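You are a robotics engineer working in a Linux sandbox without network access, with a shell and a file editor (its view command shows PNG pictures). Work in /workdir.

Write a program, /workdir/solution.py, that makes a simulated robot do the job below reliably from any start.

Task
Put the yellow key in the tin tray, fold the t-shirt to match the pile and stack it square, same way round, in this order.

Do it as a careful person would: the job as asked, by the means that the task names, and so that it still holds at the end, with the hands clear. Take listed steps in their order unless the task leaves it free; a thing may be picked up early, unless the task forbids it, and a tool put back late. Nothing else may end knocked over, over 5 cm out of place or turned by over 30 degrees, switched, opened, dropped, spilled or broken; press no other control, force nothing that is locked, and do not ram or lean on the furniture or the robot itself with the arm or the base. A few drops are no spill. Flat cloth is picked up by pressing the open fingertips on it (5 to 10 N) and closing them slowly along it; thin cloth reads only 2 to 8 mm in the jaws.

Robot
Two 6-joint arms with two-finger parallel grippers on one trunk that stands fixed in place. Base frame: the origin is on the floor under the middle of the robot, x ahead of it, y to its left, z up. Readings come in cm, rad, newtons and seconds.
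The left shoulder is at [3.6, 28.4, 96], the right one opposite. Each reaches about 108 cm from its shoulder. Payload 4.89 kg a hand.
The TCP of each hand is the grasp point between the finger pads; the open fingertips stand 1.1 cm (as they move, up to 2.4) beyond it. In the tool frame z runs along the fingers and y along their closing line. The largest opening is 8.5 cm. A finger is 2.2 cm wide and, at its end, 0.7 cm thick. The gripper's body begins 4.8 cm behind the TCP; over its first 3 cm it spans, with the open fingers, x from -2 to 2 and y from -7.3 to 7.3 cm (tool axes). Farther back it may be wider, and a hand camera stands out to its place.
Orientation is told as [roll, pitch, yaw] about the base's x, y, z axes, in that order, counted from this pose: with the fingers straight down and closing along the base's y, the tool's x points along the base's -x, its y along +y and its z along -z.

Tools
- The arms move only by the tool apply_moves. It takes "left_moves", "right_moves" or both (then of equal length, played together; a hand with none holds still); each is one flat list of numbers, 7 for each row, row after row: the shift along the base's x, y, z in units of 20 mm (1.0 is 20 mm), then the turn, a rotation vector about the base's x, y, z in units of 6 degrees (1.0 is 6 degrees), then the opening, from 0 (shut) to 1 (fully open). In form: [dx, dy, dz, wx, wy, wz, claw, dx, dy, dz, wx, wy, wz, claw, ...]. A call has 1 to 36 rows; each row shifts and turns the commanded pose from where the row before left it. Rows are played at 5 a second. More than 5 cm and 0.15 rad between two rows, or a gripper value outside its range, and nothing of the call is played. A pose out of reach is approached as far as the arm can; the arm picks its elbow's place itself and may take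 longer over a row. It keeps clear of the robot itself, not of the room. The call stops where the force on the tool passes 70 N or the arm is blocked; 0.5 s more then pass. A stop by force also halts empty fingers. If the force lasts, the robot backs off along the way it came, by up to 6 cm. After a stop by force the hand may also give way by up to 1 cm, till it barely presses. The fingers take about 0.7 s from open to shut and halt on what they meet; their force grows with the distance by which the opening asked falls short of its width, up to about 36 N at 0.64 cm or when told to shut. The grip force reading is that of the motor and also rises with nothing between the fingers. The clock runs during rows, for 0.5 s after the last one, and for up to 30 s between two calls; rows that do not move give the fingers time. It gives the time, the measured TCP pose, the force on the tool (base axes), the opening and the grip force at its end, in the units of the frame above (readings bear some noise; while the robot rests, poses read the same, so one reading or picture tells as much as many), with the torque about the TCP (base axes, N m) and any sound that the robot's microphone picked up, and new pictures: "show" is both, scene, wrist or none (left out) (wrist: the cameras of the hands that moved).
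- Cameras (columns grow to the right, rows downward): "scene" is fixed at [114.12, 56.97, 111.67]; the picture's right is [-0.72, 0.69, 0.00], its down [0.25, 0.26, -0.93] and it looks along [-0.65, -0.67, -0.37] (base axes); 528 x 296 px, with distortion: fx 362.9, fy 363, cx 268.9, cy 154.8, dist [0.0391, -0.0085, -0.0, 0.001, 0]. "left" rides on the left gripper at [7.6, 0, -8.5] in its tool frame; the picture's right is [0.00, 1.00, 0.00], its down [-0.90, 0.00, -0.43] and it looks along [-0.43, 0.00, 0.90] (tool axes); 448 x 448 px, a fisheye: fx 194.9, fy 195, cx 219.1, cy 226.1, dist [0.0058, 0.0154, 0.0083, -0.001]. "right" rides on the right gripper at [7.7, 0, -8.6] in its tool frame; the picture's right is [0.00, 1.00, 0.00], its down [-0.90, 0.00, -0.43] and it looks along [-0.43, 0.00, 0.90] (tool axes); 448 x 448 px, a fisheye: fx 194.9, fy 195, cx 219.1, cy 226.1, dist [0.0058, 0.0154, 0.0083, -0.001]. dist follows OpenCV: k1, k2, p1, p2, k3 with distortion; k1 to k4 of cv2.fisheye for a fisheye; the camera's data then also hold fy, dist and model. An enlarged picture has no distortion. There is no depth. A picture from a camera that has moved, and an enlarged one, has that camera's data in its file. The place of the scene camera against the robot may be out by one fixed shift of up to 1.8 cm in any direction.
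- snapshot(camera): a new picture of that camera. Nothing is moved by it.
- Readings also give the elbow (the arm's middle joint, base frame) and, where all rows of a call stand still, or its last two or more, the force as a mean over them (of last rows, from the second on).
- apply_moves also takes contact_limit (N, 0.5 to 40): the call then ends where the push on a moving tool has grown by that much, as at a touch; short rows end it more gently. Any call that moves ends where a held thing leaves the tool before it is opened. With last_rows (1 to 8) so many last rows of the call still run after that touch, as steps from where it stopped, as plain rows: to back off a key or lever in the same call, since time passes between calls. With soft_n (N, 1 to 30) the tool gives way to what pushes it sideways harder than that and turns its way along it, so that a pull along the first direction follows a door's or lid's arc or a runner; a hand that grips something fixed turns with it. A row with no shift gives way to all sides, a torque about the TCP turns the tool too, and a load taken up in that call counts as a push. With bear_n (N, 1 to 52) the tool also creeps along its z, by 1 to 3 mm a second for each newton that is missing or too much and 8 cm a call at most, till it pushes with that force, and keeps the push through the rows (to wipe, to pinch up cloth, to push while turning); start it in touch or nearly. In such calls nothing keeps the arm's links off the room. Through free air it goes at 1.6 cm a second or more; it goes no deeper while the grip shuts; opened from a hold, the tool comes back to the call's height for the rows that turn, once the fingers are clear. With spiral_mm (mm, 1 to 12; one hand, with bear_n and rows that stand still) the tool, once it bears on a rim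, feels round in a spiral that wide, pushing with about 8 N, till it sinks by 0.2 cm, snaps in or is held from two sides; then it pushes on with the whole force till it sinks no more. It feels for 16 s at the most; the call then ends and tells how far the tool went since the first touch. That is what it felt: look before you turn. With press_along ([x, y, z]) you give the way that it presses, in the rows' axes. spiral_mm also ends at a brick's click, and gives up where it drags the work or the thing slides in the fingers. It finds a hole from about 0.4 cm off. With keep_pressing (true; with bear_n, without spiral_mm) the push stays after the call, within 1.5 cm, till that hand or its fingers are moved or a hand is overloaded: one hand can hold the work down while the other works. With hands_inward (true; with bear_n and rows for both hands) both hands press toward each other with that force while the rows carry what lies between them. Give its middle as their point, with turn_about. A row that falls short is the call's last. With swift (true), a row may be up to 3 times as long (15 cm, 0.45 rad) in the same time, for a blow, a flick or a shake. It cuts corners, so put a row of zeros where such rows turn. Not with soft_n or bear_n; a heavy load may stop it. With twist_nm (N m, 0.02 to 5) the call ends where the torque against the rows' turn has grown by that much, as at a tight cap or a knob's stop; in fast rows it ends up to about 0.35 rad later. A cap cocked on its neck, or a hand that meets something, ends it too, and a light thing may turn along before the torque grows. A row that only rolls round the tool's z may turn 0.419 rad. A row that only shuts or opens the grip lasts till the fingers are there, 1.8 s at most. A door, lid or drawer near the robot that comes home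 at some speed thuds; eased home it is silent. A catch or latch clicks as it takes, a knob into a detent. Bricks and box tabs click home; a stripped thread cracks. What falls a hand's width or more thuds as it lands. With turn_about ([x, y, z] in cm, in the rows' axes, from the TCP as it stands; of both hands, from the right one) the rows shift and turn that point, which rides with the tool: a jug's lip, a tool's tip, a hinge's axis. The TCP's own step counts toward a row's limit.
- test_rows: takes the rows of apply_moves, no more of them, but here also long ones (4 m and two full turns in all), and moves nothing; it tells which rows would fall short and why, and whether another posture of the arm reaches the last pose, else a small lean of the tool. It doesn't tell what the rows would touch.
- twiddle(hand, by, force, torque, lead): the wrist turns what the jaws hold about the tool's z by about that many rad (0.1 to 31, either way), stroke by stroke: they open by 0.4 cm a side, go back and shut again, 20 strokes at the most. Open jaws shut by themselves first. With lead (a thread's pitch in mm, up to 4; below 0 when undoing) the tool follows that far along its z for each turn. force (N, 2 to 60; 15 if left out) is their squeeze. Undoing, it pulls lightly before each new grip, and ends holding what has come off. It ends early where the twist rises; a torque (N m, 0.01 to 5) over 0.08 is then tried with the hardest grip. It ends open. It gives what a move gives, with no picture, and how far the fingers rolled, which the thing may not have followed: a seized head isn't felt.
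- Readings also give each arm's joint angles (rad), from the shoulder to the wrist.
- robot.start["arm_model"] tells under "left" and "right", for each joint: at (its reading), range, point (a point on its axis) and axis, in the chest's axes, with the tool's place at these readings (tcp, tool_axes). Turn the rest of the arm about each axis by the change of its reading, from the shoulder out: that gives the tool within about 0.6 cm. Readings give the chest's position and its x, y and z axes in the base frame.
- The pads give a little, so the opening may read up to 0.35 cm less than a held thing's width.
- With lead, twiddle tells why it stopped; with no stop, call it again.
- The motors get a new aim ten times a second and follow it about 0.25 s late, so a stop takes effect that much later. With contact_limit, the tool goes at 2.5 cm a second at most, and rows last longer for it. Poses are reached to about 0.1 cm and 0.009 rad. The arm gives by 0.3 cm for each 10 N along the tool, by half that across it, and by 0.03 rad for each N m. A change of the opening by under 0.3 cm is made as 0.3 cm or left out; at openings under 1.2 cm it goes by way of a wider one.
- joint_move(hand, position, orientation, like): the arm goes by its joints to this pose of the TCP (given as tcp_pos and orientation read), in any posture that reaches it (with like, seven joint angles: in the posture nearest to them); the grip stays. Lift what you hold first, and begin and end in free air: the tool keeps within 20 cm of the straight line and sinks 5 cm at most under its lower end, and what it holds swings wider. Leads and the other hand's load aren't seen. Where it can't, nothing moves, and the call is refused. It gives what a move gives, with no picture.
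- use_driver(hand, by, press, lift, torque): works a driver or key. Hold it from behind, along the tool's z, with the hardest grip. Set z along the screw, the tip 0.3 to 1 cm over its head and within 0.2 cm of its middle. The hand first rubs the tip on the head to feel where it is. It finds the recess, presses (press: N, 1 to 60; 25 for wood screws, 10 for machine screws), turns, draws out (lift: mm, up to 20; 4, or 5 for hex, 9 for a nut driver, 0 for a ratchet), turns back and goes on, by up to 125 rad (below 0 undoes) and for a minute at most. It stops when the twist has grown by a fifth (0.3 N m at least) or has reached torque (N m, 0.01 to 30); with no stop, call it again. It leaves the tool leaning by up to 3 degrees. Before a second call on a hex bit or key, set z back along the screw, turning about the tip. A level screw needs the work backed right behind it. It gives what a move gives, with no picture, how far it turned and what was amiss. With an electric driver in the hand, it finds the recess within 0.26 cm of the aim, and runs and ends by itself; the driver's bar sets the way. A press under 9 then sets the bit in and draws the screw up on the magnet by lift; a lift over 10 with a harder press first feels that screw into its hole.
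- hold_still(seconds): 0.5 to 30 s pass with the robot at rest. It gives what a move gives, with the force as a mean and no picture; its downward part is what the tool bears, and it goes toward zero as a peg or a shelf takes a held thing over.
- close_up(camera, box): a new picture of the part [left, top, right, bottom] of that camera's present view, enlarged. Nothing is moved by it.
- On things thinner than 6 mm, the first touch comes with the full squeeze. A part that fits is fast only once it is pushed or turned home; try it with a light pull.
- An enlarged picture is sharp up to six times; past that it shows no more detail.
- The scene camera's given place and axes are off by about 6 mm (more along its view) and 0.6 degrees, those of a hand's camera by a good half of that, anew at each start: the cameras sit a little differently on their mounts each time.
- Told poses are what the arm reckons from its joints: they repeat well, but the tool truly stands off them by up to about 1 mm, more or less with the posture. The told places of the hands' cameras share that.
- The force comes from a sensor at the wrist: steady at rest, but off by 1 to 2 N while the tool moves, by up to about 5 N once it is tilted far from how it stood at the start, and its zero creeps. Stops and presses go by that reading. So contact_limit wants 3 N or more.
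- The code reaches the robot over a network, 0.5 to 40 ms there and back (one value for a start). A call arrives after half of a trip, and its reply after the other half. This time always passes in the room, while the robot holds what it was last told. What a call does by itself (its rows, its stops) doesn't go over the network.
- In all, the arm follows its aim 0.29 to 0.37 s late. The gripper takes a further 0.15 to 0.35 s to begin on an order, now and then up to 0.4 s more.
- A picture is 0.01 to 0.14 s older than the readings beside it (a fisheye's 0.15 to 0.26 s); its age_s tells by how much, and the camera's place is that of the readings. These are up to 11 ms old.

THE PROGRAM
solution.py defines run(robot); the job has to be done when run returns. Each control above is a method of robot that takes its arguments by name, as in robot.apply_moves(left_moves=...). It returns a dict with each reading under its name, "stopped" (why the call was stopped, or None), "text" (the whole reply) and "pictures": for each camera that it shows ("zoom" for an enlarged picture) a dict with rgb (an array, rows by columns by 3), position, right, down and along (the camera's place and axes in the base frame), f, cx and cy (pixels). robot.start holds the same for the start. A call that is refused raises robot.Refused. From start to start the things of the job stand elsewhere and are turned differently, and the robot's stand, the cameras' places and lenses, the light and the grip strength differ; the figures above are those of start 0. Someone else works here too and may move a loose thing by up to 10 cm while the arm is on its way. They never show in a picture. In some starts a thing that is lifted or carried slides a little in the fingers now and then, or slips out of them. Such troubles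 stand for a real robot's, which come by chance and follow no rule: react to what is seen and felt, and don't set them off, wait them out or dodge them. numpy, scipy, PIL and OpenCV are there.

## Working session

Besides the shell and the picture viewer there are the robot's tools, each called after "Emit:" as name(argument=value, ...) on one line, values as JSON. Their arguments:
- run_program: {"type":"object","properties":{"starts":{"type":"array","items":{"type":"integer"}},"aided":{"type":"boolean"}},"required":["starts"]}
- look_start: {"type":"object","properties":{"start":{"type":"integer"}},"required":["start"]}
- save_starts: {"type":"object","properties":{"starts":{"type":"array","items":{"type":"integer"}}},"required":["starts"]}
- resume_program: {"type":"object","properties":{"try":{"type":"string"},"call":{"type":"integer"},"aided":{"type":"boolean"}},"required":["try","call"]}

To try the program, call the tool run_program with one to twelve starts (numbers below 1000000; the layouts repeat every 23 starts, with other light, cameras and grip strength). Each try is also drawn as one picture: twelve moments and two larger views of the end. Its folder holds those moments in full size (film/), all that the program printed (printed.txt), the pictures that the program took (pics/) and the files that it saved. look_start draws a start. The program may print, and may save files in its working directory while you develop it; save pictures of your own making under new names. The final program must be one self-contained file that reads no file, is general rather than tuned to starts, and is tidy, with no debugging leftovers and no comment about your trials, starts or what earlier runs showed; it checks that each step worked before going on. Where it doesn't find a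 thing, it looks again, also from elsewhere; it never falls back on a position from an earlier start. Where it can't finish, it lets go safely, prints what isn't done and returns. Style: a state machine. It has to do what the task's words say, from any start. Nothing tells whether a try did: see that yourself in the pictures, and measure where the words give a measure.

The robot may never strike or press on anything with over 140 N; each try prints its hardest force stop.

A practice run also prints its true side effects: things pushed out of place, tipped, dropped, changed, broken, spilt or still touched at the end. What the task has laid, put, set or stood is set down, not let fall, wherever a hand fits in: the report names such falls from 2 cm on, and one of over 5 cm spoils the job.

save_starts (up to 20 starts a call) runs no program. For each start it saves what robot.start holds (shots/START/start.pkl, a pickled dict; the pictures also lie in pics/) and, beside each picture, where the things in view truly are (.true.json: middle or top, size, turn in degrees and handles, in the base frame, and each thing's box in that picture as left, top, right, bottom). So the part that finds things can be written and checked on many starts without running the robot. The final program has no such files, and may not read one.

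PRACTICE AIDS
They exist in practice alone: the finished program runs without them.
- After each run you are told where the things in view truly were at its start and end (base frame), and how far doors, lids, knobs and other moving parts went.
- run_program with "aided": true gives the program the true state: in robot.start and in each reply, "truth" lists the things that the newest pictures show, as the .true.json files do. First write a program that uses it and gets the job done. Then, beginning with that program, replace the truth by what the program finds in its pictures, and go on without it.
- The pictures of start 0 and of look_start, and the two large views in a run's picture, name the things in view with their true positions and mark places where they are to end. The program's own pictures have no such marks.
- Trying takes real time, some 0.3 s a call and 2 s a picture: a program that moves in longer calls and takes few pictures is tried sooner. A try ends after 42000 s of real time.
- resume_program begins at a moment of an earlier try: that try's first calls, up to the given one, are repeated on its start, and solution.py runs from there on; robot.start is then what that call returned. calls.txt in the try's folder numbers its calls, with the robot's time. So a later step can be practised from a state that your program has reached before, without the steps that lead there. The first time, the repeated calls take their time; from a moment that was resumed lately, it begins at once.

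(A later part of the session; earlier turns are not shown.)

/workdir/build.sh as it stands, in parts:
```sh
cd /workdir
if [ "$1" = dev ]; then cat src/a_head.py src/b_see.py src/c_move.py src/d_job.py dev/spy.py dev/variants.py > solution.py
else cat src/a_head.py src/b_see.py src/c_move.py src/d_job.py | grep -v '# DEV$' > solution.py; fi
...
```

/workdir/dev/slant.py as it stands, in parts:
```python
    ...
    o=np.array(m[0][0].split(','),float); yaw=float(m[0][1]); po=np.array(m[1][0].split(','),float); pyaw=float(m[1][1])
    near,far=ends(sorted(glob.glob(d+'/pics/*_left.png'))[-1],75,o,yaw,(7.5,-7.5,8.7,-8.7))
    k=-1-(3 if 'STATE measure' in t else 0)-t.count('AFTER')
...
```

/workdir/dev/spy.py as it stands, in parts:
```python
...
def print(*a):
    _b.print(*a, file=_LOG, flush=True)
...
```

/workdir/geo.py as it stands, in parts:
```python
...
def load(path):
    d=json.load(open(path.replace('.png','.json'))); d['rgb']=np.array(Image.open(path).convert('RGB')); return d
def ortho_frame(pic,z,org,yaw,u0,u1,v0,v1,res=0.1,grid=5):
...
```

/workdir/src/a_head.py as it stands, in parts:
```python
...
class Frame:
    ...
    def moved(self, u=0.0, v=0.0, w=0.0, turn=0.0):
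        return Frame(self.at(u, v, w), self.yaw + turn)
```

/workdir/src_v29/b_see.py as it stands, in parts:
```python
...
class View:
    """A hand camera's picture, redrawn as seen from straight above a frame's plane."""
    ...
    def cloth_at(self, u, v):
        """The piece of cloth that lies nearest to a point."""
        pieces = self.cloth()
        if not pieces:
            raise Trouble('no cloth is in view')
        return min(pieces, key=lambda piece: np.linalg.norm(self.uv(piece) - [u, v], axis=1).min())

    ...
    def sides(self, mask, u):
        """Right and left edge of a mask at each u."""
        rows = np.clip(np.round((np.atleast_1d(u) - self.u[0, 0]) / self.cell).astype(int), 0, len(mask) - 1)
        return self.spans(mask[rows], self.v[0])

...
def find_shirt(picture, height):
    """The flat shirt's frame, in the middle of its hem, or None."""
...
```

```bash
cd /workdir && cat src/b_see.py && cat dev/spy.py dev/variants.py && ls && ls runs 2>/dev/null | tail -5; ls dev
```

```text
# ---------------------------------------------------------------- seeing

# Left half of a t-shirt's outline, from the middle of the hem to the middle of the neck.
HALF_OUTLINE = np.array([(0, 0), (0, 18.2), (29.5, 18.2), (28, 22), (38.4, 27.6), (45.3, 15.3),
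                         (50, 5.8), (48.7, 3.2), (48.3, 0)])
NECK = 48.3


def outline_points():
    points = [a + (b - a) * t for a, b in zip(HALF_OUTLINE, HALF_OUTLINE[1:])
              for t in np.linspace(0, 1, int(np.linalg.norm(b - a)) + 1, endpoint=False)]
    return np.vstack([points, np.multiply(points, [1, -1])])


OUTLINE = outline_points()
COLLAR = OUTLINE[(np.abs(OUTLINE[:, 1]) < 9.5) & (OUTLINE[:, 0] > 40)]


def disc(radius):
    return cv2.getStructuringElement(cv2.MORPH_ELLIPSE, (2 * radius + 1, 2 * radius + 1))


def morph(mask, operation, radius):
    return cv2.morphologyEx(mask.astype(np.uint8), operation, disc(max(1, round(radius)))) > 0


class View:
    """A hand camera's picture, redrawn as seen from straight above a frame's plane."""

    def __init__(self, picture, frame, us, vs, cell=0.2):
        self.frame, self.cell = frame, cell
        self.u, self.v = np.meshgrid(np.arange(*us, cell), np.arange(*vs, cell), indexing='ij')
        ray = frame.at(self.u, self.v) - picture['position']
        x, y, z = (ray @ picture[axis] for axis in ('right', 'down', 'along'))
        off_axis = np.hypot(x, y) + 1e-9
        angle = np.arctan2(off_axis, z)
        bent = angle * np.polyval([*picture['dist'][::-1], 1], angle ** 2) / off_axis
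        column = (picture['f'] * x * bent + picture['cx']).astype(np.float32)
        row = (picture['fy'] * y * bent + picture['cy']).astype(np.float32)
        rgb = cv2.GaussianBlur(picture['rgb'].astype(np.float32), (0, 0), 0.6)
        rgb = cv2.remap(rgb, column, row, cv2.INTER_LINEAR) / self.white(picture['rgb'])
        r, g, b = np.moveaxis(rgb + 0.01, -1, 0)
        self.grey = (r + g + b) / 3
        self.dark = r < 0.27
        self.red = (r - g > 0.25 * r) & (r - g > 1.6 * (g - b)) & ~self.dark
        self.yellow = np.clip(((g - b) / g - 0.04) / 0.2, 0, 1) * ((g - b > 1.1 * (r - g)) & (r > 0.95 * g) & ~self.dark)
        self.pale = (np.ptp(rgb, axis=-1) < 0.2 * self.grey) & (self.grey > 0.4)

    @staticmethod
    def white(rgb):
        """The colour that the white table top has in this picture."""
        pixels = rgb[::3, ::3].reshape(-1, 3).astype(float)
        low = pixels.min(1)
        return np.median(pixels[low > 0.8 * np.percentile(low, 97)], axis=0)

    def uv(self, mask):
        return np.c_[self.u[mask], self.v[mask]]

    def index(self, uv):
        return ((uv - [self.u[0, 0], self.v[0, 0]]) / self.cell).T

    def blobs(self, mask, smallest, largest=np.inf):
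        """Connected parts of a mask with an area between those bounds, the largest first."""
        count, labels, stats, _ = cv2.connectedComponentsWithStats(mask.astype(np.uint8))
        areas = stats[:, cv2.CC_STAT_AREA] * self.cell ** 2
        return [labels == k for k in np.argsort(-areas) if k and smallest <= areas[k] <= largest]

    def cloth(self, smallest=150, bridge=0.6):
        """Pieces of red cloth, their prints filled in, cut apart where they join more narrowly than bridge."""
        solid = morph(ndimage.binary_fill_holes(self.red), cv2.MORPH_OPEN, bridge / 2 / self.cell)
        return self.blobs(solid, smallest)

    def cloth_at(self, u, v):
        """The piece of cloth that lies nearest to a point."""
        pieces = self.cloth()
        if not pieces:
            raise Trouble('no cloth is in view')
        return min(pieces, key=lambda piece: np.linalg.norm(self.uv(piece) - [u, v], axis=1).min())

    def box(self, mask):
        """The tightest rectangle: a frame in its middle along its length, its length and width."""
        (u, v), (a, b), turn = cv2.minAreaRect(self.uv(mask).astype(np.float32))
        turn = (turn + (90 if a < b else 0) + 90) % 180 - 90
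        return self.frame.moved(u, v, turn=turn), max(a, b), min(a, b)

    def search(self, score, turns, reach):
        """The frame at which a pattern scores best, and that score.

        score(mean, u, v, turn) rates every place at once: u and v are the pattern's own axes, and
        mean(image, part) is an image's mean over a part of the pattern.
        """
        def mean(image, part):
            return cv2.filter2D(image.astype(np.float32), -1, (part / part.sum()).astype(np.float32),
                                borderType=cv2.BORDER_CONSTANT)

        def best(turn):
            u, v, _ = np.moveaxis(Frame(UP, -turn).along(*grid), -1, 0)
            scores = score(mean, u, v, turn)
            k = np.unravel_index(scores.argmax(), scores.shape)
            return scores[k], self.u[k], self.v[k], turn

        steps = round(reach / self.cell)
        grid = np.mgrid[-steps:steps + 1, -steps:steps + 1] * self.cell
        rough = max(map(best, turns))[3]
        value, u, v, turn = max(map(best, rough + np.linspace(-0.5, 0.5, 5) * (turns[1] - turns[0])))
        return self.frame.moved(u, v, turn=turn), value

    def sides(self, mask, u):
        """Right and left edge of a mask at each u."""
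        rows = np.clip(np.round((np.atleast_1d(u) - self.u[0, 0]) / self.cell).astype(int), 0, len(mask) - 1)
        return self.spans(mask[rows], self.v[0])

    def ends(self, mask, v):
        """Near and far edge of a mask at each v."""
        columns = np.round((np.atleast_1d(v) - self.v[0, 0]) / self.cell).astype(int)
        return self.spans(mask.T[columns], self.u[:, 0])

    def spans(self, lines, places):
        if not lines.any(1).all():
            raise Trouble('the cloth is not where it should be')
        return places[lines.argmax(1)] - self.cell / 2, places[::-1][lines[:, ::-1].argmax(1)] + self.cell / 2


def table_view(picture, height):
    return View(picture, Frame(np.array([0, 0, height])), (36, 128), (-58, 84), 0.3)


def table_height(pictures):
    """The level at which both hand cameras see the flat cloth in the same place."""
    def agreement(height):
        a, b = (View(pictures[h], Frame(np.array([0, 0, height])), (45, 115), (-10, 70), 0.7) for h in HANDS)
        return (a.red & b.red).sum() / (1 + ((a.red | b.red) & ~a.dark & ~b.dark).sum())
    rough = max(np.arange(60.0, 90.0, 2.0), key=agreement)
    return max(rough + np.arange(-1.5, 1.6, 0.3), key=agreement)


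def table_top(view):
    """Mask of the table top, with all that lies on it."""
    parts = view.blobs(morph(view.pale, cv2.MORPH_OPEN, 0.5 / view.cell), 250)
    if not parts:
        raise Trouble('the table is not in view')
    hull = cv2.convexHull(np.argwhere(parts[0])[:, ::-1].astype(np.int32))
    return cv2.fillConvexPoly(np.zeros(view.red.shape, np.uint8), hull, 1) > 0


def table_edge(picture, height):
    """How far ahead the table begins."""
    view = table_view(picture, height)
    solid = morph(morph(view.pale & (view.grey > 0.55) | view.red & (view.grey > 0.35), cv2.MORPH_CLOSE, 2), cv2.MORPH_OPEN, 4)
    near = np.abs(view.v[0] - picture['position'][1]) < 25
    return view.u[np.argmax(solid[:, near].mean(1) > 0.7), 0]


def fit_outline(views, model, guess):
    """Lay points of the shirt's outline on the edges of the cloth: the frame and the share that fits."""
    frame = views[0].frame
    rim = np.zeros(views[0].red.shape, bool)
    for view in views:
        cloth = ndimage.binary_fill_holes(view.red)
        rim |= morph(cloth, cv2.MORPH_GRADIENT, 1) & ~morph(view.dark, cv2.MORPH_DILATE, 0.5 / view.cell)
    distance = ndimage.distance_transform_edt(~rim) * views[0].cell
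    distance = ndimage.gaussian_filter(distance, 1.0)
    middle = model.mean(0)

    def placed(q):
        return frame.moved(q[0], q[1], turn=q[2]).moved(*-middle)

    def misses(q):
        uv = frame.local(placed(q).at(*model.T))[:, :2]
        return ndimage.map_coordinates(distance, views[0].index(uv), order=1, mode='nearest')

    q = np.array([*frame.local(guess.at(*middle))[:2], guess.yaw - frame.yaw])
    for slack in (2.0, 0.4):
        q = q + least_squares(lambda step: misses(q + step - 1), np.ones(3), loss='cauchy', f_scale=slack,
                              diff_step=0.03, max_nfev=25).x - 1
    return placed(q), np.mean(misses(q) < 0.6)


def find_shirt(picture, height):
    """The flat shirt's frame, in the middle of its hem, or None."""
    view = table_view(picture, height + 0.2)
    view.red &= table_top(view)
    for piece in view.cloth(900, 9)[:1]:
        middle = view.frame.at(*view.uv(piece).mean(0))
        fits = [fit_outline([view], OUTLINE, Frame(middle, yaw).moved(-25.5)) for yaw in (-25, 0, 25)]
        frame, share = max(fits, key=lambda fit: fit[1])
        if share > 0.6:
            return frame
    return None


def rectangle(view, mask):
    """A folded piece near the middle of a view: a frame in its middle, its length and its width."""
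    uv = view.uv(mask)
    us = np.linspace(*np.percentile(uv[:, 0], [17, 80]), 15)
    right, left = view.sides(mask, us)
    slope, offset = np.polyfit(us, (right + left) / 2, 1)
    frame = view.frame.moved(0, offset, turn=np.degrees(np.arctan(slope)))
    u = frame.local(view.frame.at(*uv.T))[:, 0]
    near, far = np.percentile(u, [0.3, 99.7])
    return frame.moved((near + far) / 2), far - near, np.percentile(left - right, 80)


def find_pile(picture, height):
    """A rough frame in the middle of the pile's top, or None."""
    view = table_view(picture, height)
    view.red &= table_top(view)
    for piece in view.cloth(300, 9):
        frame, length, width = view.box(piece)
        if length < 34 and piece.sum() * view.cell ** 2 > 0.75 * length * width:
            return Frame(frame.origin, (frame.yaw + 45) % 90 - 45)
    return None


def find_key(view, turns=range(0, 360, 12)):
    """A frame in the middle of the key, with u from its head to its blade, or None."""
    ground = ndimage.median_filter(view.grey[::3, ::3], round(1.2 / view.cell) | 1)
    ground = cv2.resize(ground, view.grey.shape[::-1])
    marked = np.maximum(view.yellow, np.clip(np.abs(view.grey / ground - 1) / 0.15, 0, 0.7))

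    def score(mean, u, v, turn):
        butt = (np.abs(u + 3.5) < 0.4) & (np.abs(v) < 0.7)
        collar = (np.abs(u - 0.1) < 0.4) & (np.abs(v) < 0.8)
        blade = (np.abs(u - 2.1) < 1.6) & (np.abs(v) < 0.4)
        around = (np.abs(u) < 5.2) & (np.abs(v) < 2.2) & ((np.abs(u) > 4.3) | (np.abs(v) > np.where(u > 1, 0.9, 1.4)))
        head = np.sqrt(np.maximum(0, mean(view.yellow, butt) * mean(view.yellow, collar)))
        return head * (0.4 + 0.6 * mean(marked, blade)) - mean(view.yellow, around)

    frame, value = view.search(score, turns, 5.8)
    return frame if value > 0.3 else None


def find_tray(view):
    """A frame in the middle of the tray's rim, along its length, or None."""
    shade = ndimage.gaussian_filter(np.log(view.grey + 0.1), 0.1 / view.cell)
    du, dv = np.array(np.gradient(shade)) / view.cell
    bare = ~morph(view.red, cv2.MORPH_DILATE, 0.5 / view.cell)

    def score(mean, u, v, turn):
        c, s = np.cos(np.radians(turn)), np.sin(np.radians(turn))
        lengthwise, crosswise = np.abs(du * c + dv * s), np.abs(dv * c - du * s)
        ends, sides = (np.clip((a - b) / 0.6, 0, 1) * bare for a, b in ((lengthwise, crosswise), (crosswise, lengthwise)))
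        walls = [mean(ends, (np.abs(u - k * 5.2) < 0.45) & (np.abs(v) < 3.6)) for k in (-1, 1)]
        walls += [mean(sides, (np.abs(v - k * 3.95) < 0.45) & (np.abs(u) < 4.8)) for k in (-1, 1)]
        return np.prod(np.maximum(walls, 0), axis=0) ** 0.25

    frame, value = view.search(score, np.arange(-90, 90, 8), 7.2)
    return frame if value > 0.3 else None



import time as _time, traceback as _tb, builtins as _b
_LOG = None
def print(*a):
    _b.print(*a, file=_LOG, flush=True)
class Spy:
    """Development only: logs every call and takes scene pictures while cloth is held."""
    def __init__(s, robot):
        s.r = robot; s.start = robot.start; s.Refused = robot.Refused; s.n = 0
    def __getattr__(s, k): return getattr(s.r, k)
    def apply_moves(s, **kw):
        t = _time.time(); hands = [h for h in HANDS if h + '_moves' in kw]
        held = any(kw[h + '_moves'][-1] == 0 for h in hands)
        if held and SHOTS: kw['show'] = 'both'
        rep = s.r.apply_moves(**kw); s.n += 1
        print(f"  #{s.n} t={rep['time']:.1f} real={_time.time()-t:.0f} " + ' | '.join(f"{h[0]} {np.round(rep[h+'_tcp_pos'],1).tolist()} o={np.round(np.degrees(rep[h+'_orientation'])).astype(int).tolist()} f={rep[h+'_wrist_force']} gap={rep[h+'_finger_gap']} gf={rep[h+'_finger_force']}" for h in hands), ('STOP ' + str(rep['stopped'])[:90]) if rep['stopped'] else '', 'SHORT ' + ' '.join(l for l in rep['text'].split('\n') if 'short' in l)[:260] if 'short' in rep['text'] else '', 'PIC' if rep.get('pictures') else '')
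        for t in rep.get('truth', []) if rep.get('pictures') else []:
            if t['name'] == 'red t-shirt': print('   top_z', t['top_z'], 'c', t['centre'])
        return rep
    def snapshot(s, **kw):
        s.n += 1
        print(f'  #{s.n} snapshot PIC')
        return s.r.snapshot(**kw)
SHOTS = False
MEASURE = True
PAT = 0
_JOBS = []
_init = Job.__init__
def _init2(self, robot):
    _init(self, robot); _JOBS.append(self)
Job.__init__ = _init2
TOFILE = True
_run = run
def run(robot):
    global _LOG
    if TOFILE: _LOG = open('log.txt', 'w')
    P = VARIANTS.get(round(robot.start['left_tcp_pos'][0], 2), {}); globals().update(P)
    print(P)
    try:
        _run(Spy(robot))
        if MEASURE:
            job = _JOBS[-1]; job.misses = 0
            print('STATE measure 0')
            for v in (11.5, -11.5, 0):
                job.look(right=job.pile.at(-4, v, 26 if v else 30))
                for t in job.arms.now.get('truth', []) if v == 0 else []:
                    print('TRUTH', t)
            if PAT and not job.undone:
                arms = job.arms; pile = job.pile.moved(w=0.8)
                def show(name):
                    job.look(right=job.pile.at(-4, 0, 30))
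                    print('AFTER', name, [t for t in arms.now.get('truth', []) if t['name'] == 'red t-shirt'])
                def go(*ps, **kw):
                    arms.travel(*[{'right': Goal(pile.at(*p), rot(pile.yaw), 8.5)} for p in ps], **kw)
                for v in (5, -5):
                    go((-9.5, v, 7)); go((-9.5, v, PAT), (-9.5, v, PAT), step=1.5); go((-9.5, v, 7))
                show('pat')
                for v in (5, -5):
                    go((0, v, 7)); go((-1, v, PAT + 0.3), (-14.5, v, PAT + 0.3), step=2); go((-15, v, 7))
                show('stroke')
    except Exception:
        print(_tb.format_exc()); _b.print('CRASH')
_K = {0: 52.24, 1: 58.86, 2: 58.89, 3: 64.94, 4: 52.18, 5: 51.52, 6: 71.66, 7: 62.47, 8: 54.27, 9: 56.26, 10: 52.04, 11: 58.61, 12: 55.62, 13: 59.6, 14: 54.5, 15: 52.9, 16: 70.47, 17: 59.05, 18: 69.14, 19: 63.41, 20: 51.1, 21: 57.36, 22: 54.62}
VARIANTS = {_K[s]: v for ss, v in [] for s in ss}
build.sh
dev
geo.py
layouts.py
mont.py
pics
runs
shots
solution.py
src
src_v21
src_v27
src_v29
start0
v5.py
view
030_start37
030_start46
030_start47
030_start49
030_start70
brief.py
e1.py
e2.py
e3.py
e4.py
e5.py
e6.py
env.py
exp.py
fitcol.py
grip.py
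held.py
keyflip.py
last.py
lib.py
lib2.py
measure.py
mock.py
mock2.py
packets.py
plan1.py
reach.py
res.py
seq.py
setvar.py
side.py
sides.py
sl.py
slant.py
spy.py
stage.py
strip.py
sum.sh
t_see.py
t_see2.py
variants.py
x1.py
x2.py
x3.py
x4.py
x5.py
```

```bash
cd /workdir && cat dev/sides.py; cat dev/last.py; cat layouts.py | head -60; ls runs/030_start24 runs/030_start24/pics; grep -v '^  #' runs/030_start24/log.txt | head -60
```

```text
import sys,glob,re,numpy as np
for run in sys.argv[1:]:
  for d in sorted(glob.glob(f'runs/{run}_start*'),key=lambda d:int(d.split('start')[1])):
    try: t=open(d+'/log.txt').read()
    except: continue
    hw=float((re.findall(r"'HALF_WIDTH': ([\d.]+)",t) or [10.5])[0])
    def att(st):
        b=t.split('STATE '+st)[1].split('STATE')[0]
        ls=[l for l in b.split('\n') if l.startswith('  #')]
        return re.findall(r'l (\[.*?\]) o=(\[.*?\])',ls[-3])[0], re.findall(r'gap=([\d.]+)',ls[-3])[0], re.findall(r'spot (\[.*?\]) (\[.*?\])',b)[0][1]
    try:
        r=np.array(re.findall(r'right edge \[(.*?)\]',t)[0].split(),float)
        e=[np.array(x.split(),float) for x in re.findall(r'\nedges \[(.*?)\] \[(.*?)\]',t)[0]]
    except Exception: continue
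    a,b=att('fold_right'),att('fold_left')
    plan=np.clip(2*hw+np.median(r),hw-.7,hw+.7)
    w=e[1]-e[0]
    print(d[5:].replace('_start','/'),'R',a[2].replace(' ','').replace('.',','),a[0][1].replace(' ',''),a[1],'err %.1f'%(-r[3:].mean()-hw),'| L',b[0][0].replace(' ',''),b[0][1].replace(' ',''),b[1],'werr %.1f'%(w[3:].mean()+r[3:].mean()-plan),'w %.1f %.1f'%(w[0],w[-1]),'sh',re.findall(r'\nshare ([\d.]+)',t)[0])
import sys, glob, os, re, numpy as np, cv2
sys.path.insert(0,'/workdir')
from geo import *; from layouts import *
def pl(n): return {0:(91.4,-22.3,-2),14:(93.5,-16.5,17)}.get(n%23,pile(n%23))
run=sys.argv[1]; ims=[]
for d in sorted(glob.glob(f'runs/{run}_start*'),key=lambda d:int(d.split('start')[1])):
    n=int(d.split('start')[1]); f=sorted(glob.glob(d+'/pics/*_right.png'))[-1]; p=pl(n)
    if 'STATE stack' not in open(d+'/log.txt').read(): continue
    im=np.ascontiguousarray(ortho_frame(load(f),78.6,p[:2],p[2],-18,18,-18,18,0.115))
    cv2.putText(im,str(n),(25,30),0,0.6,(0,0,0),2); ims.append(im)
while len(ims)%4: ims.append(ims[0]*0)
Image.fromarray(np.vstack([np.hstack(ims[i:i+4]) for i in range(0,len(ims),4)])).save('view/a.png')
import json, numpy as np
def things(s):
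    th={}
    for c in ['scene','left','right']:
        for t in json.load(open(f'/workdir/shots/{s}/pics/000_{c}.true.json'))['things']: th[t['name']]=t
    return th
def pile(s):
    t=things(s).get('folded red t-shirt')
    if t is None: return {0:(93.5,-19.5,-8),14:(97,-18,-5)}[s]
    return (t['centre'][0],t['centre'][1],t['yaw']+90+1.5)
runs/030_start24:
calls.txt
film
film.png
log.txt
pics
printed.txt
solution.py

runs/030_start24/pics:
000_left.json
000_left.png
000_right.json
000_right.png
000_scene.json
000_scene.png
002_left.json
002_left.png
002_right.json
002_right.png
003_right.json
003_right.png
010_right.json
010_right.png
015_right.json
015_right.png
018_left.json
018_left.png
027_left.json
027_left.png
037_left.json
037_left.png
045_left.json
045_left.png
045_right.json
045_right.png
053_left.json
053_left.png
053_right.json
053_right.png
074_right.json
074_right.png
076_right.json
076_right.png
077_right.json
077_right.png
078_right.json
078_right.png
{}
STATE survey 0.0
   top_z 74.7 c [86.5, 21.0, 74.2]
STATE take_key 2.6
   top_z 74.7 c [86.5, 21.0, 74.2]
STATE put_key 15.1
   top_z 74.7 c [86.5, 21.0, 74.2]
STATE check_key 22.2
   top_z 74.7 c [86.5, 21.0, 74.2]
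STATE see_shirt 25.9
   top_z 74.7 c [86.5, 21.0, 74.2]
share 0.85
STATE fold_right 30.6
spot [ 33.  -22.5   0. ] [  0. -14.  -1.]
rise [0.4]
STATE see_half 43.2
   top_z 77.2 c [86.9, 23.5, 74.5]
share 0.72
right edge [-10.7  -9.7  -8.3  -8.8  -9.4  -9.6]
STATE fold_left 45.7
spot [37.3 26.   0. ] [-0. -2. -1.]
rise [1.2]
STATE see_strip 58.7
   top_z 77.3 c [87.1, 20.9, 74.7]
share 0.53
edges [-16.4 -15.1 -12.2 -11.4 -11.2 -11. ] [4.7 5.6 6.7 7.9 8.9 9.5]
STATE fold_hem 61.2
   top_z 93.7 c [59.6, 19.9, 78.1]
far 24.1 middle [-0.6 -1.1] neck 23.3 share 1.0
rise [0.1 0.4]
STATE see_packet 82.0
   top_z 78.3 c [64.4, 20.1, 75.2]
packet Frame(origin=array([64.94657102, 20.60768668, 74.18422835]), yaw=np.float64(-3.859368911976026)) [24.2 21.3] pile Frame(origin=array([ 84.62168789, -18.233225  ,  77.48422835]), yaw=np.float64(9.811140051373224))
STATE stack 85.8
held [[-8.8, -8.8, 0.5], [7.3, -9.4, 0.5]] R 9.5 start -11.0 height 24.4 end 8.4
rise [0.1 0.1]
STATE see_stack 119.1
   top_z 82.2 c [83.0, -18.6, 79.4]
offset -0.3 outline [[-12.6, 11.2], [-10.6, 11.0]]
STATE measure 0
   top_z 82.2 c [83.0, -18.6, 79.4]
   top_z 82.2 c [83.0, -18.6, 79.4]
   top_z 82.2 c [83.0, -18.6, 79.4]
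TRUTH {'name': 'yellow key', 'centre': [59.8, -21.8, 75.3], 'size': [2.0, 7.8, 1.7], 'yaw': -2.0, 'tilt': 3, 'foot_top_z': [74.3, 76.4]}
TRUTH {'name': 'key tray', 'top': [60.0, -22.0, 74.4], 'size': [10.4, 7.9], 'yaw': -90.0}
TRUTH {'name': 'red t-shirt', 'centre': [83.0, -18.6, 79.4], 'corners': [[95.3, -27.8, 77.7], [92.6, -3.7, 77.9], [74.1, -9.2, 80.2], [72.5, -28.9, 79.0]], 'top_z': 82.2, 'own_corners': [[92.6, -3.9, 80.1], [88.3, -19.4, 78.3], [81.8, -14.5, 78.2], [87.5, -22.7, 79.5]], 'lies_open': 0.29, 'neck': [95.9, -18.4, 78.3]}
TRUTH {'name': 'folded red t-shirt', 'centre': [84.7, -17.7, 77.1], 'size': [21.5, 24.4, 2.1], 'yaw': -80.0, 'tilt': 0, 'foot_top_z': [76.1, 78.1]}
TRUTH {'name': 'folded red t-shirt', 'centre': [85.0, -17.9, 75.0], 'size': [21.5, 24.4, 2.1], 'yaw': -83.0, 'tilt': 0, 'foot_top_z': [73.8, 76.2]}
TRUTH {'name': 'tin tray', 'centre': [60.0, -22.0, 75.1], 'size': [11.0, 8.5, 2.2], 'yaw': -90.0, 'tilt': 0, 'foot_top_z': [74.0, 76.2]}
```

```bash
cd /workdir && cat geo.py && cat > dev/halves.py <<'EOF'
import sys, glob, os, re, numpy as np, cv2, json
sys.path.insert(0,'/workdir')
from geo import *; from layouts import *
ims=[]
for name in sys.argv[1:]:
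    d='runs/'+name; n=int(d.split('start')[1])
    fs=[f for f in sorted(glob.glob(d+'/pics/*_left.png')) if not os.path.exists(f.replace('left','right'))]
    row=[]
    for f in fs[:3]:
        im=np.ascontiguousarray(ortho_frame(load(f),74.6,(83,15),0,-32,32,-36,36,0.14))
        cv2.putText(im,name+' '+os.path.basename(f)[:3],(25,30),0,0.6,(0,0,0),2); row.append(im)
    ims.append(np.hstack(row))
Image.fromarray(np.vstack(ims)).save('view/a.png')
EOF
python3 dev/halves.py 030_start24 030_start47 030_start70
```

```text
import numpy as np, cv2
def project(pic, P):
    P=np.asarray(P,float); d=P-np.asarray(pic['position'])
    x=d@np.asarray(pic['right']); y=d@np.asarray(pic['down']); z=d@np.asarray(pic['along'])
    m=pic.get('model'); k=pic.get('dist'); fy=pic.get('fy',pic['f'])
    if m=='fisheye':
        r=np.hypot(x,y)+1e-9; th=np.arctan2(r,z); t2=th*th
        td=th*(1+t2*(k[0]+t2*(k[1]+t2*(k[2]+t2*k[3]))))
        u=x/r*td; v=y/r*td
    else:
        z=np.where(z>1e-3,z,1e-3)
        u=x/z; v=y/z
        if k is not None and m=='radial':
            r2=np.minimum(u*u+v*v,3); g=1+r2*(k[0]+r2*(k[1]+r2*k[4]))
            u,v=u*g+2*k[2]*u*v+k[3]*(r2+2*u*u), v*g+k[2]*(r2+2*v*v)+2*k[3]*u*v
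    return np.stack([pic['f']*u+pic['cx'], fy*v+pic['cy']],-1)
def ortho(pic,z,x0=35,x1=130,y0=-60,y1=80,res=0.2):
    xs=np.arange(x1,x0,-res); ys=np.arange(y1,y0,-res)
    X,Y=np.meshgrid(xs,ys,indexing='ij')
    uv=project(pic,np.stack([X,Y,np.full_like(X,z)],-1)).astype(np.float32)
    return cv2.remap(pic['rgb'],uv[...,0],uv[...,1],cv2.INTER_CUBIC)
import json
from PIL import Image
def load(path):
    d=json.load(open(path.replace('.png','.json'))); d['rgb']=np.array(Image.open(path).convert('RGB')); return d
def ortho_frame(pic,z,org,yaw,u0,u1,v0,v1,res=0.1,grid=5):
    us=np.arange(u1,u0,-res); vs=np.arange(v1,v0,-res)
    U,V=np.meshgrid(us,vs,indexing='ij'); c,s=np.cos(np.radians(yaw)),np.sin(np.radians(yaw))
    uv=project(pic,np.stack([org[0]+U*c-V*s,org[1]+U*s+V*c,np.full_like(U,z)],-1)).astype(np.float32)
    im=cv2.remap(pic['rgb'],uv[...,0],uv[...,1],cv2.INTER_CUBIC)
    if grid:
        for u in np.arange(np.ceil(u0/grid)*grid,u1,grid):
            for v in np.arange(np.ceil(v0/grid)*grid,v1,grid):
                cv2.circle(im,(int(round((v1-v)/res)),int(round((u1-u)/res))),1 if (u or v) else 3,(0,0,255),-1)
            cv2.putText(im,str(int(u)),(0,int((u1-u)/res)+4),0,0.35,(0,120,0),1)
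        for v in np.arange(np.ceil(v0/grid)*grid,v1,grid):
            cv2.putText(im,str(int(v)),(int((v1-v)/res)-8,10),0,0.35,(0,120,0),1)
    return im
```

View /workdir/view/a.png

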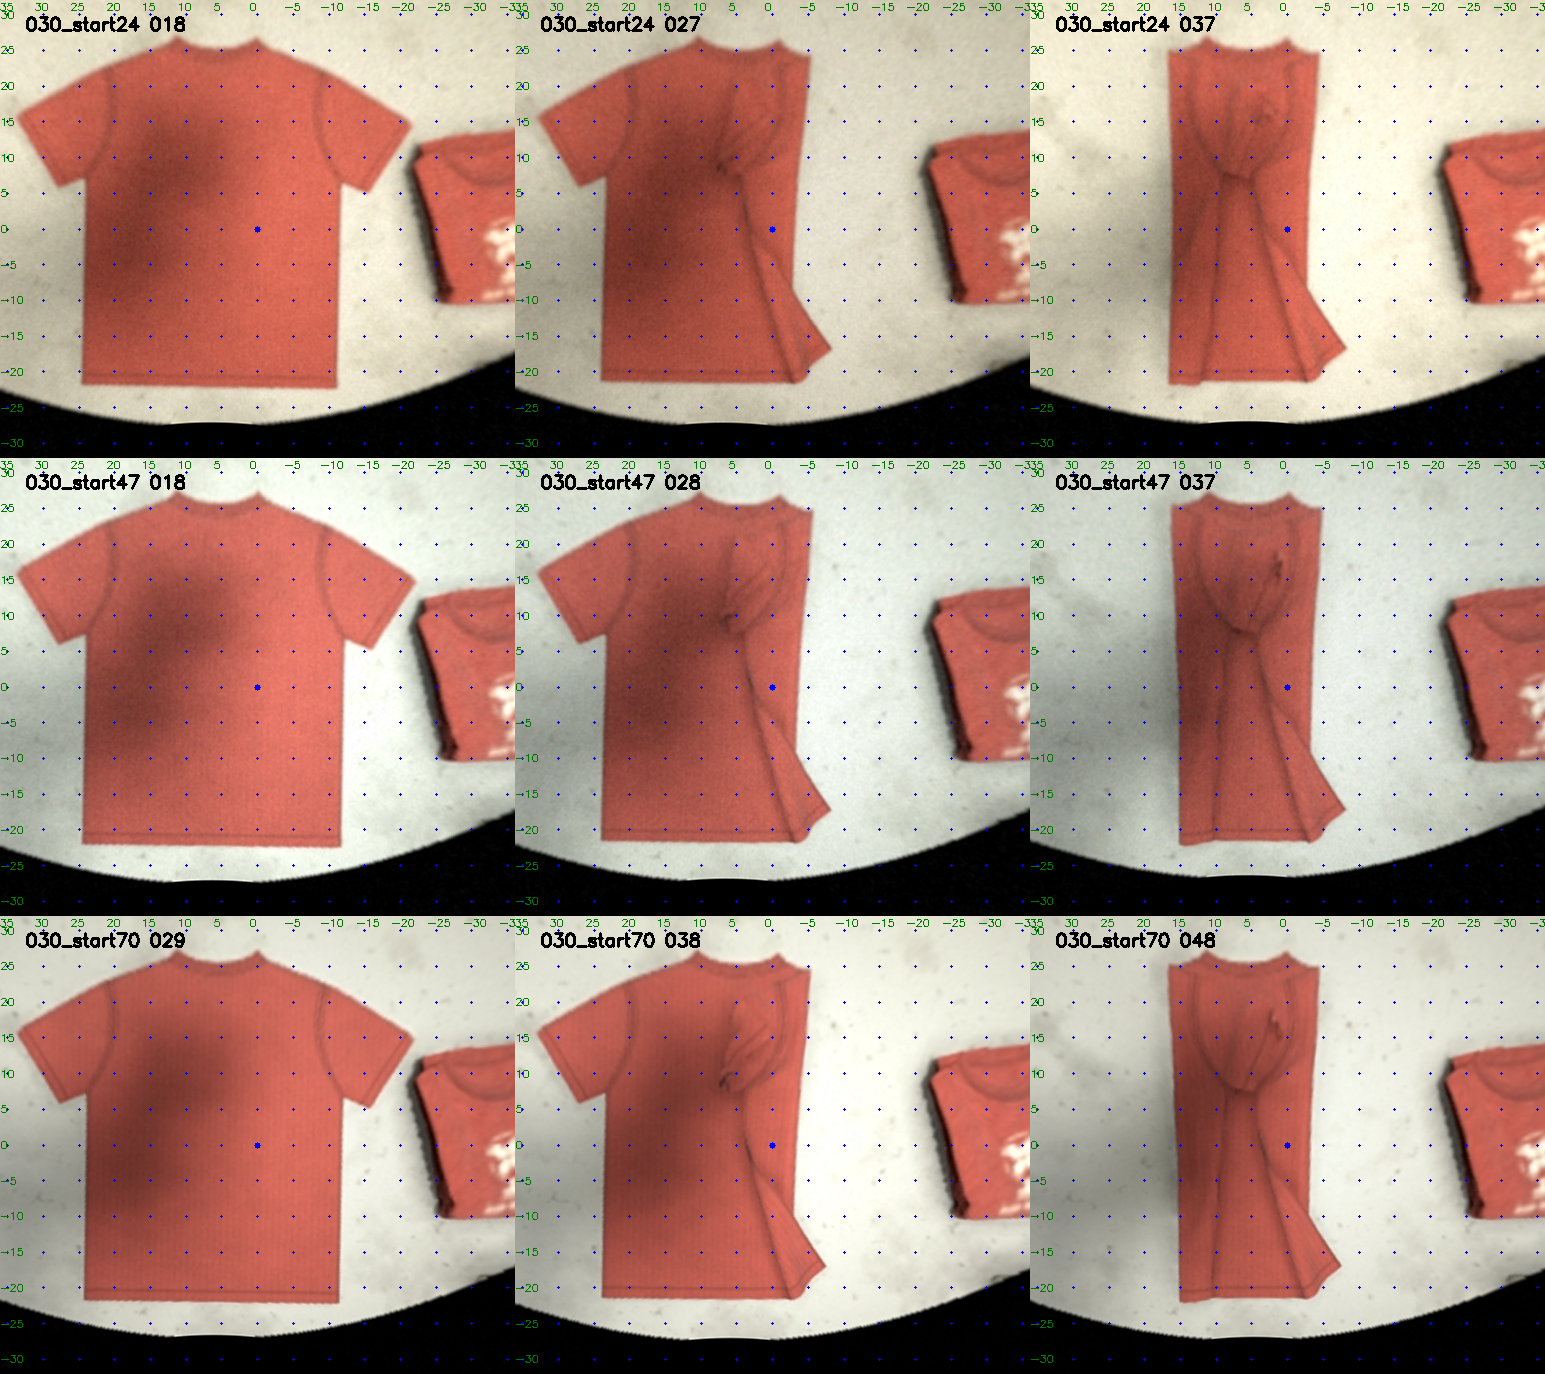

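```bash
cd /workdir && cat dev/lib.py | head -30; cat > dev/stray.py <<'EOF'
import sys, glob, os, re, numpy as np, cv2, json
sys.path.insert(0,'/workdir')
from geo import load
exec(open('src/a_head.py').read()+open('src/b_see.py').read())
from multiprocessing import Pool
def one(d):
    fs=[f for f in sorted(glob.glob(d+'/pics/*_left.png')) if not os.path.exists(f.replace('left','right'))]
    if len(fs)<3: return None
    try:
        pics=[load(f) for f in fs[:3]]
        for p in pics:
            for k in ('position','right','down','along'): p[k]=np.array(p[k])
        table=pics[0]['position'][2]-40
        shirt=find_shirt(pics[0],table)
        res=[]
        for p,side in ((pics[1],-1),(pics[2],-1),(pics[2],1)):
            view=View(p,shirt.moved(w=0.3),(-12,62),(-38,38))
            us=np.arange(2.5,42)
            e=side*view.sides(view.cloth_at(25,0),us)[side>0]
            out=e-np.polyval(np.polyfit(us[14:],e[14:],1),us)
            k=out[:12].argmax()
            res.append('%5.1f @%4.1f (%4.1f med %4.1f)'%(out[k],us[k],e[k],np.median(e[14:])))
        return d[5:]+' '*(16-len(d[5:]))+' | '.join(res)
    except Exception as ex: return d+' '+repr(ex)
ds=[d for r in sys.argv[1:] for d in sorted(glob.glob(f'runs/{r}_start*'),key=lambda d:int(d.split('start')[1]))]
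with Pool(4) as p:
    for r in p.map(one,ds):
        if r: print(r)
EOF
python3 dev/stray.py 026 027 028 029 030
```

```text
import time
import numpy as np
import cv2
from scipy.spatial.transform import Rotation as Rot

def rot(yaw=0.0, pitch=0.0, roll=0.0):
    return Rot.from_euler('xyz', [roll, pitch, yaw], degrees=True)

class Bot:
    def __init__(self, robot):
        self.r = robot
        self.last = robot.start
        self.claw = {h: min(1.0, max(0.0, robot.start[h + '_finger_gap'] / 8.5)) for h in ('left', 'right')}
        for h in self.claw:
            if robot.start[h + '_finger_gap'] < 1.2: self.claw[h] = 0.0
        self.state = dict(robot.start)
    def take(self, rep):
        self.last = rep
        self.state.update(rep)
        return rep
    def pos(self, h): return np.array(self.state[h + '_tcp_pos'], float)
    def ori(self, h): return Rot.from_euler('xyz', self.state[h + '_orientation'])
    def gap(self, h): return self.state[h + '_finger_gap']
    def force(self, h): return np.array(self.state[h + '_wrist_force'], float)
    def rows(self, paths, step=4.0, turn=0.13):
        """paths: hand -> list of (pos, rot, claw); all of equal length"""
        cur = {h: (self.pos(h), self.ori(h), self.claw[h]) for h in paths}
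        out = {h: [] for h in paths}
        for i in range(len(next(iter(paths.values())))):
            tg = {}
runs/027_start3 Trouble('the cloth is not where it should be')
runs/027_start4 Trouble('the cloth is not where it should be')
runs/027_start5 Trouble('the cloth is not where it should be')
runs/027_start8 Trouble('the cloth is not where it should be')
runs/027_start10 Trouble('the cloth is not where it should be')
runs/027_start11 Trouble('the cloth is not where it should be')
runs/027_start12 Trouble('the cloth is not where it should be')
runs/027_start13 Trouble('the cloth is not where it should be')
runs/027_start15 Trouble('the cloth is not where it should be')
runs/027_start16 Trouble('the cloth is not where it should be')
runs/027_start17 Trouble('the cloth is not where it should be')
runs/027_start22 Trouble('the cloth is not where it should be')
028_start0        0.3 @ 2.5 (10.7 med 10.5) |   0.3 @13.5 (10.5 med  9.9) |   0.4 @ 2.5 ( 7.5 med  8.4)
028_start1        0.1 @13.5 ( 8.9 med  9.4) |   0.1 @11.5 ( 8.3 med  8.7) |   0.3 @ 5.5 ( 9.3 med  9.7)
028_start2        0.3 @ 2.5 (10.5 med 11.2) |   0.4 @ 2.5 (10.5 med 10.7) |   0.0 @ 9.5 ( 9.1 med  9.3)
028_start6        0.7 @ 2.5 (10.7 med 10.9) |   0.4 @ 2.5 (10.5 med 10.5) |   0.4 @ 2.5 ( 8.9 med  9.0)
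028_start7        0.2 @ 2.5 (10.3 med 10.5) |   0.0 @13.5 (10.3 med 10.2) |   0.3 @ 2.5 ( 9.9 med 10.3)
028_start9        0.3 @11.5 (10.7 med 10.7) |   0.3 @ 7.5 (10.5 med 10.3) |   0.0 @ 2.5 (10.1 med 10.3)
028_start13       0.4 @ 6.5 ( 9.3 med  9.9) |   0.5 @ 5.5 ( 9.1 med  9.3) |   0.3 @ 2.5 (11.1 med 11.1)
028_start14       0.8 @ 2.5 (10.7 med 10.5) |   0.4 @ 2.5 (10.5 med 10.3) |   0.2 @ 2.5 (10.1 med  9.9)
028_start18       0.5 @ 2.5 (10.3 med 10.4) |   0.2 @ 2.5 (10.1 med 10.1) |   0.7 @ 2.5 ( 8.9 med  9.1)
028_start19       0.8 @ 2.5 (10.7 med 10.5) |   0.4 @ 2.5 (10.5 med 10.3) |   0.7 @ 2.5 (10.1 med 10.5)
028_start20       0.0 @13.5 (11.5 med 11.5) |   0.4 @ 2.5 (11.3 med 11.1) |   0.8 @ 4.5 ( 8.1 med  8.5)
028_start21       0.7 @ 2.5 (10.7 med 10.8) |   0.4 @ 2.5 (10.5 med 10.5) |   0.1 @11.5 ( 9.9 med 10.1)
029_start0        0.2 @ 2.5 (10.1 med 10.1) |   0.2 @12.5 ( 9.9 med  9.5) |   0.1 @ 2.5 ( 7.7 med  8.9)
029_start1        6.3 @ 5.5 (14.9 med  9.3) |   6.1 @ 5.5 (14.7 med  8.7) |   0.0 @12.5 ( 9.9 med 10.3)
029_start2        0.5 @ 2.5 (10.7 med 11.1) |   0.2 @ 2.5 (10.5 med 10.7) |   0.5 @ 6.5 ( 9.1 med  9.1)
029_start3        0.8 @ 2.5 (10.7 med 10.7) |   0.7 @ 3.5 (10.5 med 10.3) |   0.8 @ 2.5 ( 9.3 med  9.3)
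029_start6        0.4 @ 5.5 (10.5 med 10.5) |   0.4 @ 2.5 (10.3 med 10.1) |   0.5 @ 2.5 ( 9.1 med  9.3)
029_start7        0.6 @ 2.5 ( 9.3 med  9.8) |   0.4 @ 2.5 ( 9.3 med  9.3) |   0.5 @ 2.5 ( 9.9 med 10.7)
029_start9        0.2 @ 2.5 ( 9.7 med 10.3) |   0.1 @ 3.5 ( 9.7 med 10.1) |   0.3 @ 2.5 (10.3 med 10.3)
029_start12       0.4 @ 5.5 ( 9.3 med  9.7) |   0.3 @ 2.5 ( 9.1 med  9.1) |   0.6 @ 2.5 (10.1 med 10.9)
029_start16       0.4 @ 2.5 ( 9.7 med 10.1) |   0.4 @ 2.5 ( 9.5 med  9.5) |   0.4 @ 2.5 (10.1 med 10.4)
029_start17       0.7 @ 2.5 ( 9.5 med  9.7) |   0.4 @10.5 ( 9.5 med  9.3) |   0.7 @ 2.5 (10.1 med 10.6)
029_start18       0.3 @ 2.5 (10.1 med 10.1) |   0.2 @ 3.5 (10.1 med  9.7) |   0.6 @ 4.5 ( 9.1 med  9.5)
029_start21       0.1 @11.5 ( 9.9 med 10.1) |   0.1 @ 7.5 ( 9.7 med  9.7) |   0.1 @12.5 (10.1 med 10.4)
030_start23       0.4 @ 7.5 ( 9.7 med  9.7) |   0.2 @ 7.5 (10.1 med 10.1) |   0.3 @ 9.5 (10.1 med 10.3)
030_start24       6.2 @ 6.5 (14.7 med  9.7) |   6.2 @ 6.5 (14.7 med  9.1) |   0.7 @ 2.5 ( 9.7 med  9.9)
030_start25       0.5 @ 2.5 (10.1 med 10.3) |   0.4 @ 3.5 ( 9.9 med  9.7) |   0.4 @ 2.5 ( 9.1 med  9.5)
030_start26       0.6 @ 2.5 (10.7 med 10.9) |   0.4 @ 2.5 (10.7 med 10.5) |   0.6 @ 2.5 ( 9.1 med  9.2)
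030_start28       0.2 @ 9.5 ( 9.9 med 10.1) |   0.3 @ 9.5 ( 9.9 med  9.9) |   0.2 @13.5 ( 9.7 med  9.8)
030_start32       0.9 @ 2.5 (10.7 med 10.5) |   0.5 @ 2.5 (10.5 med 10.3) |   0.4 @ 2.5 ( 8.9 med  8.9)
030_start36       0.3 @ 2.5 ( 9.1 med  9.5) |   0.2 @ 2.5 ( 9.1 med  9.3) |   0.3 @ 2.5 (10.5 med 11.1)
030_start37       0.2 @ 7.5 (10.3 med 10.5) |   0.2 @10.5 (10.3 med 10.1) |   0.0 @ 8.5 ( 9.7 med  9.9)
030_start46       0.2 @ 2.5 ( 9.1 med  9.1) |   0.3 @ 3.5 ( 8.9 med  8.7) |   0.6 @ 5.5 (10.3 med 11.1)
030_start47       5.7 @ 5.5 (14.3 med  9.9) |   5.6 @ 5.5 (14.3 med  9.5) |   0.6 @ 2.5 ( 8.7 med  9.7)
030_start49      -0.0 @ 8.5 (10.1 med 10.3) |  -0.0 @13.5 (10.1 med 10.1) |   0.2 @ 9.5 ( 9.7 med 10.0)
030_start70       5.1 @ 5.5 (13.5 med  9.7) |   5.1 @ 5.5 (13.7 med  9.3) |   0.6 @ 2.5 ( 8.7 med  9.9)
```

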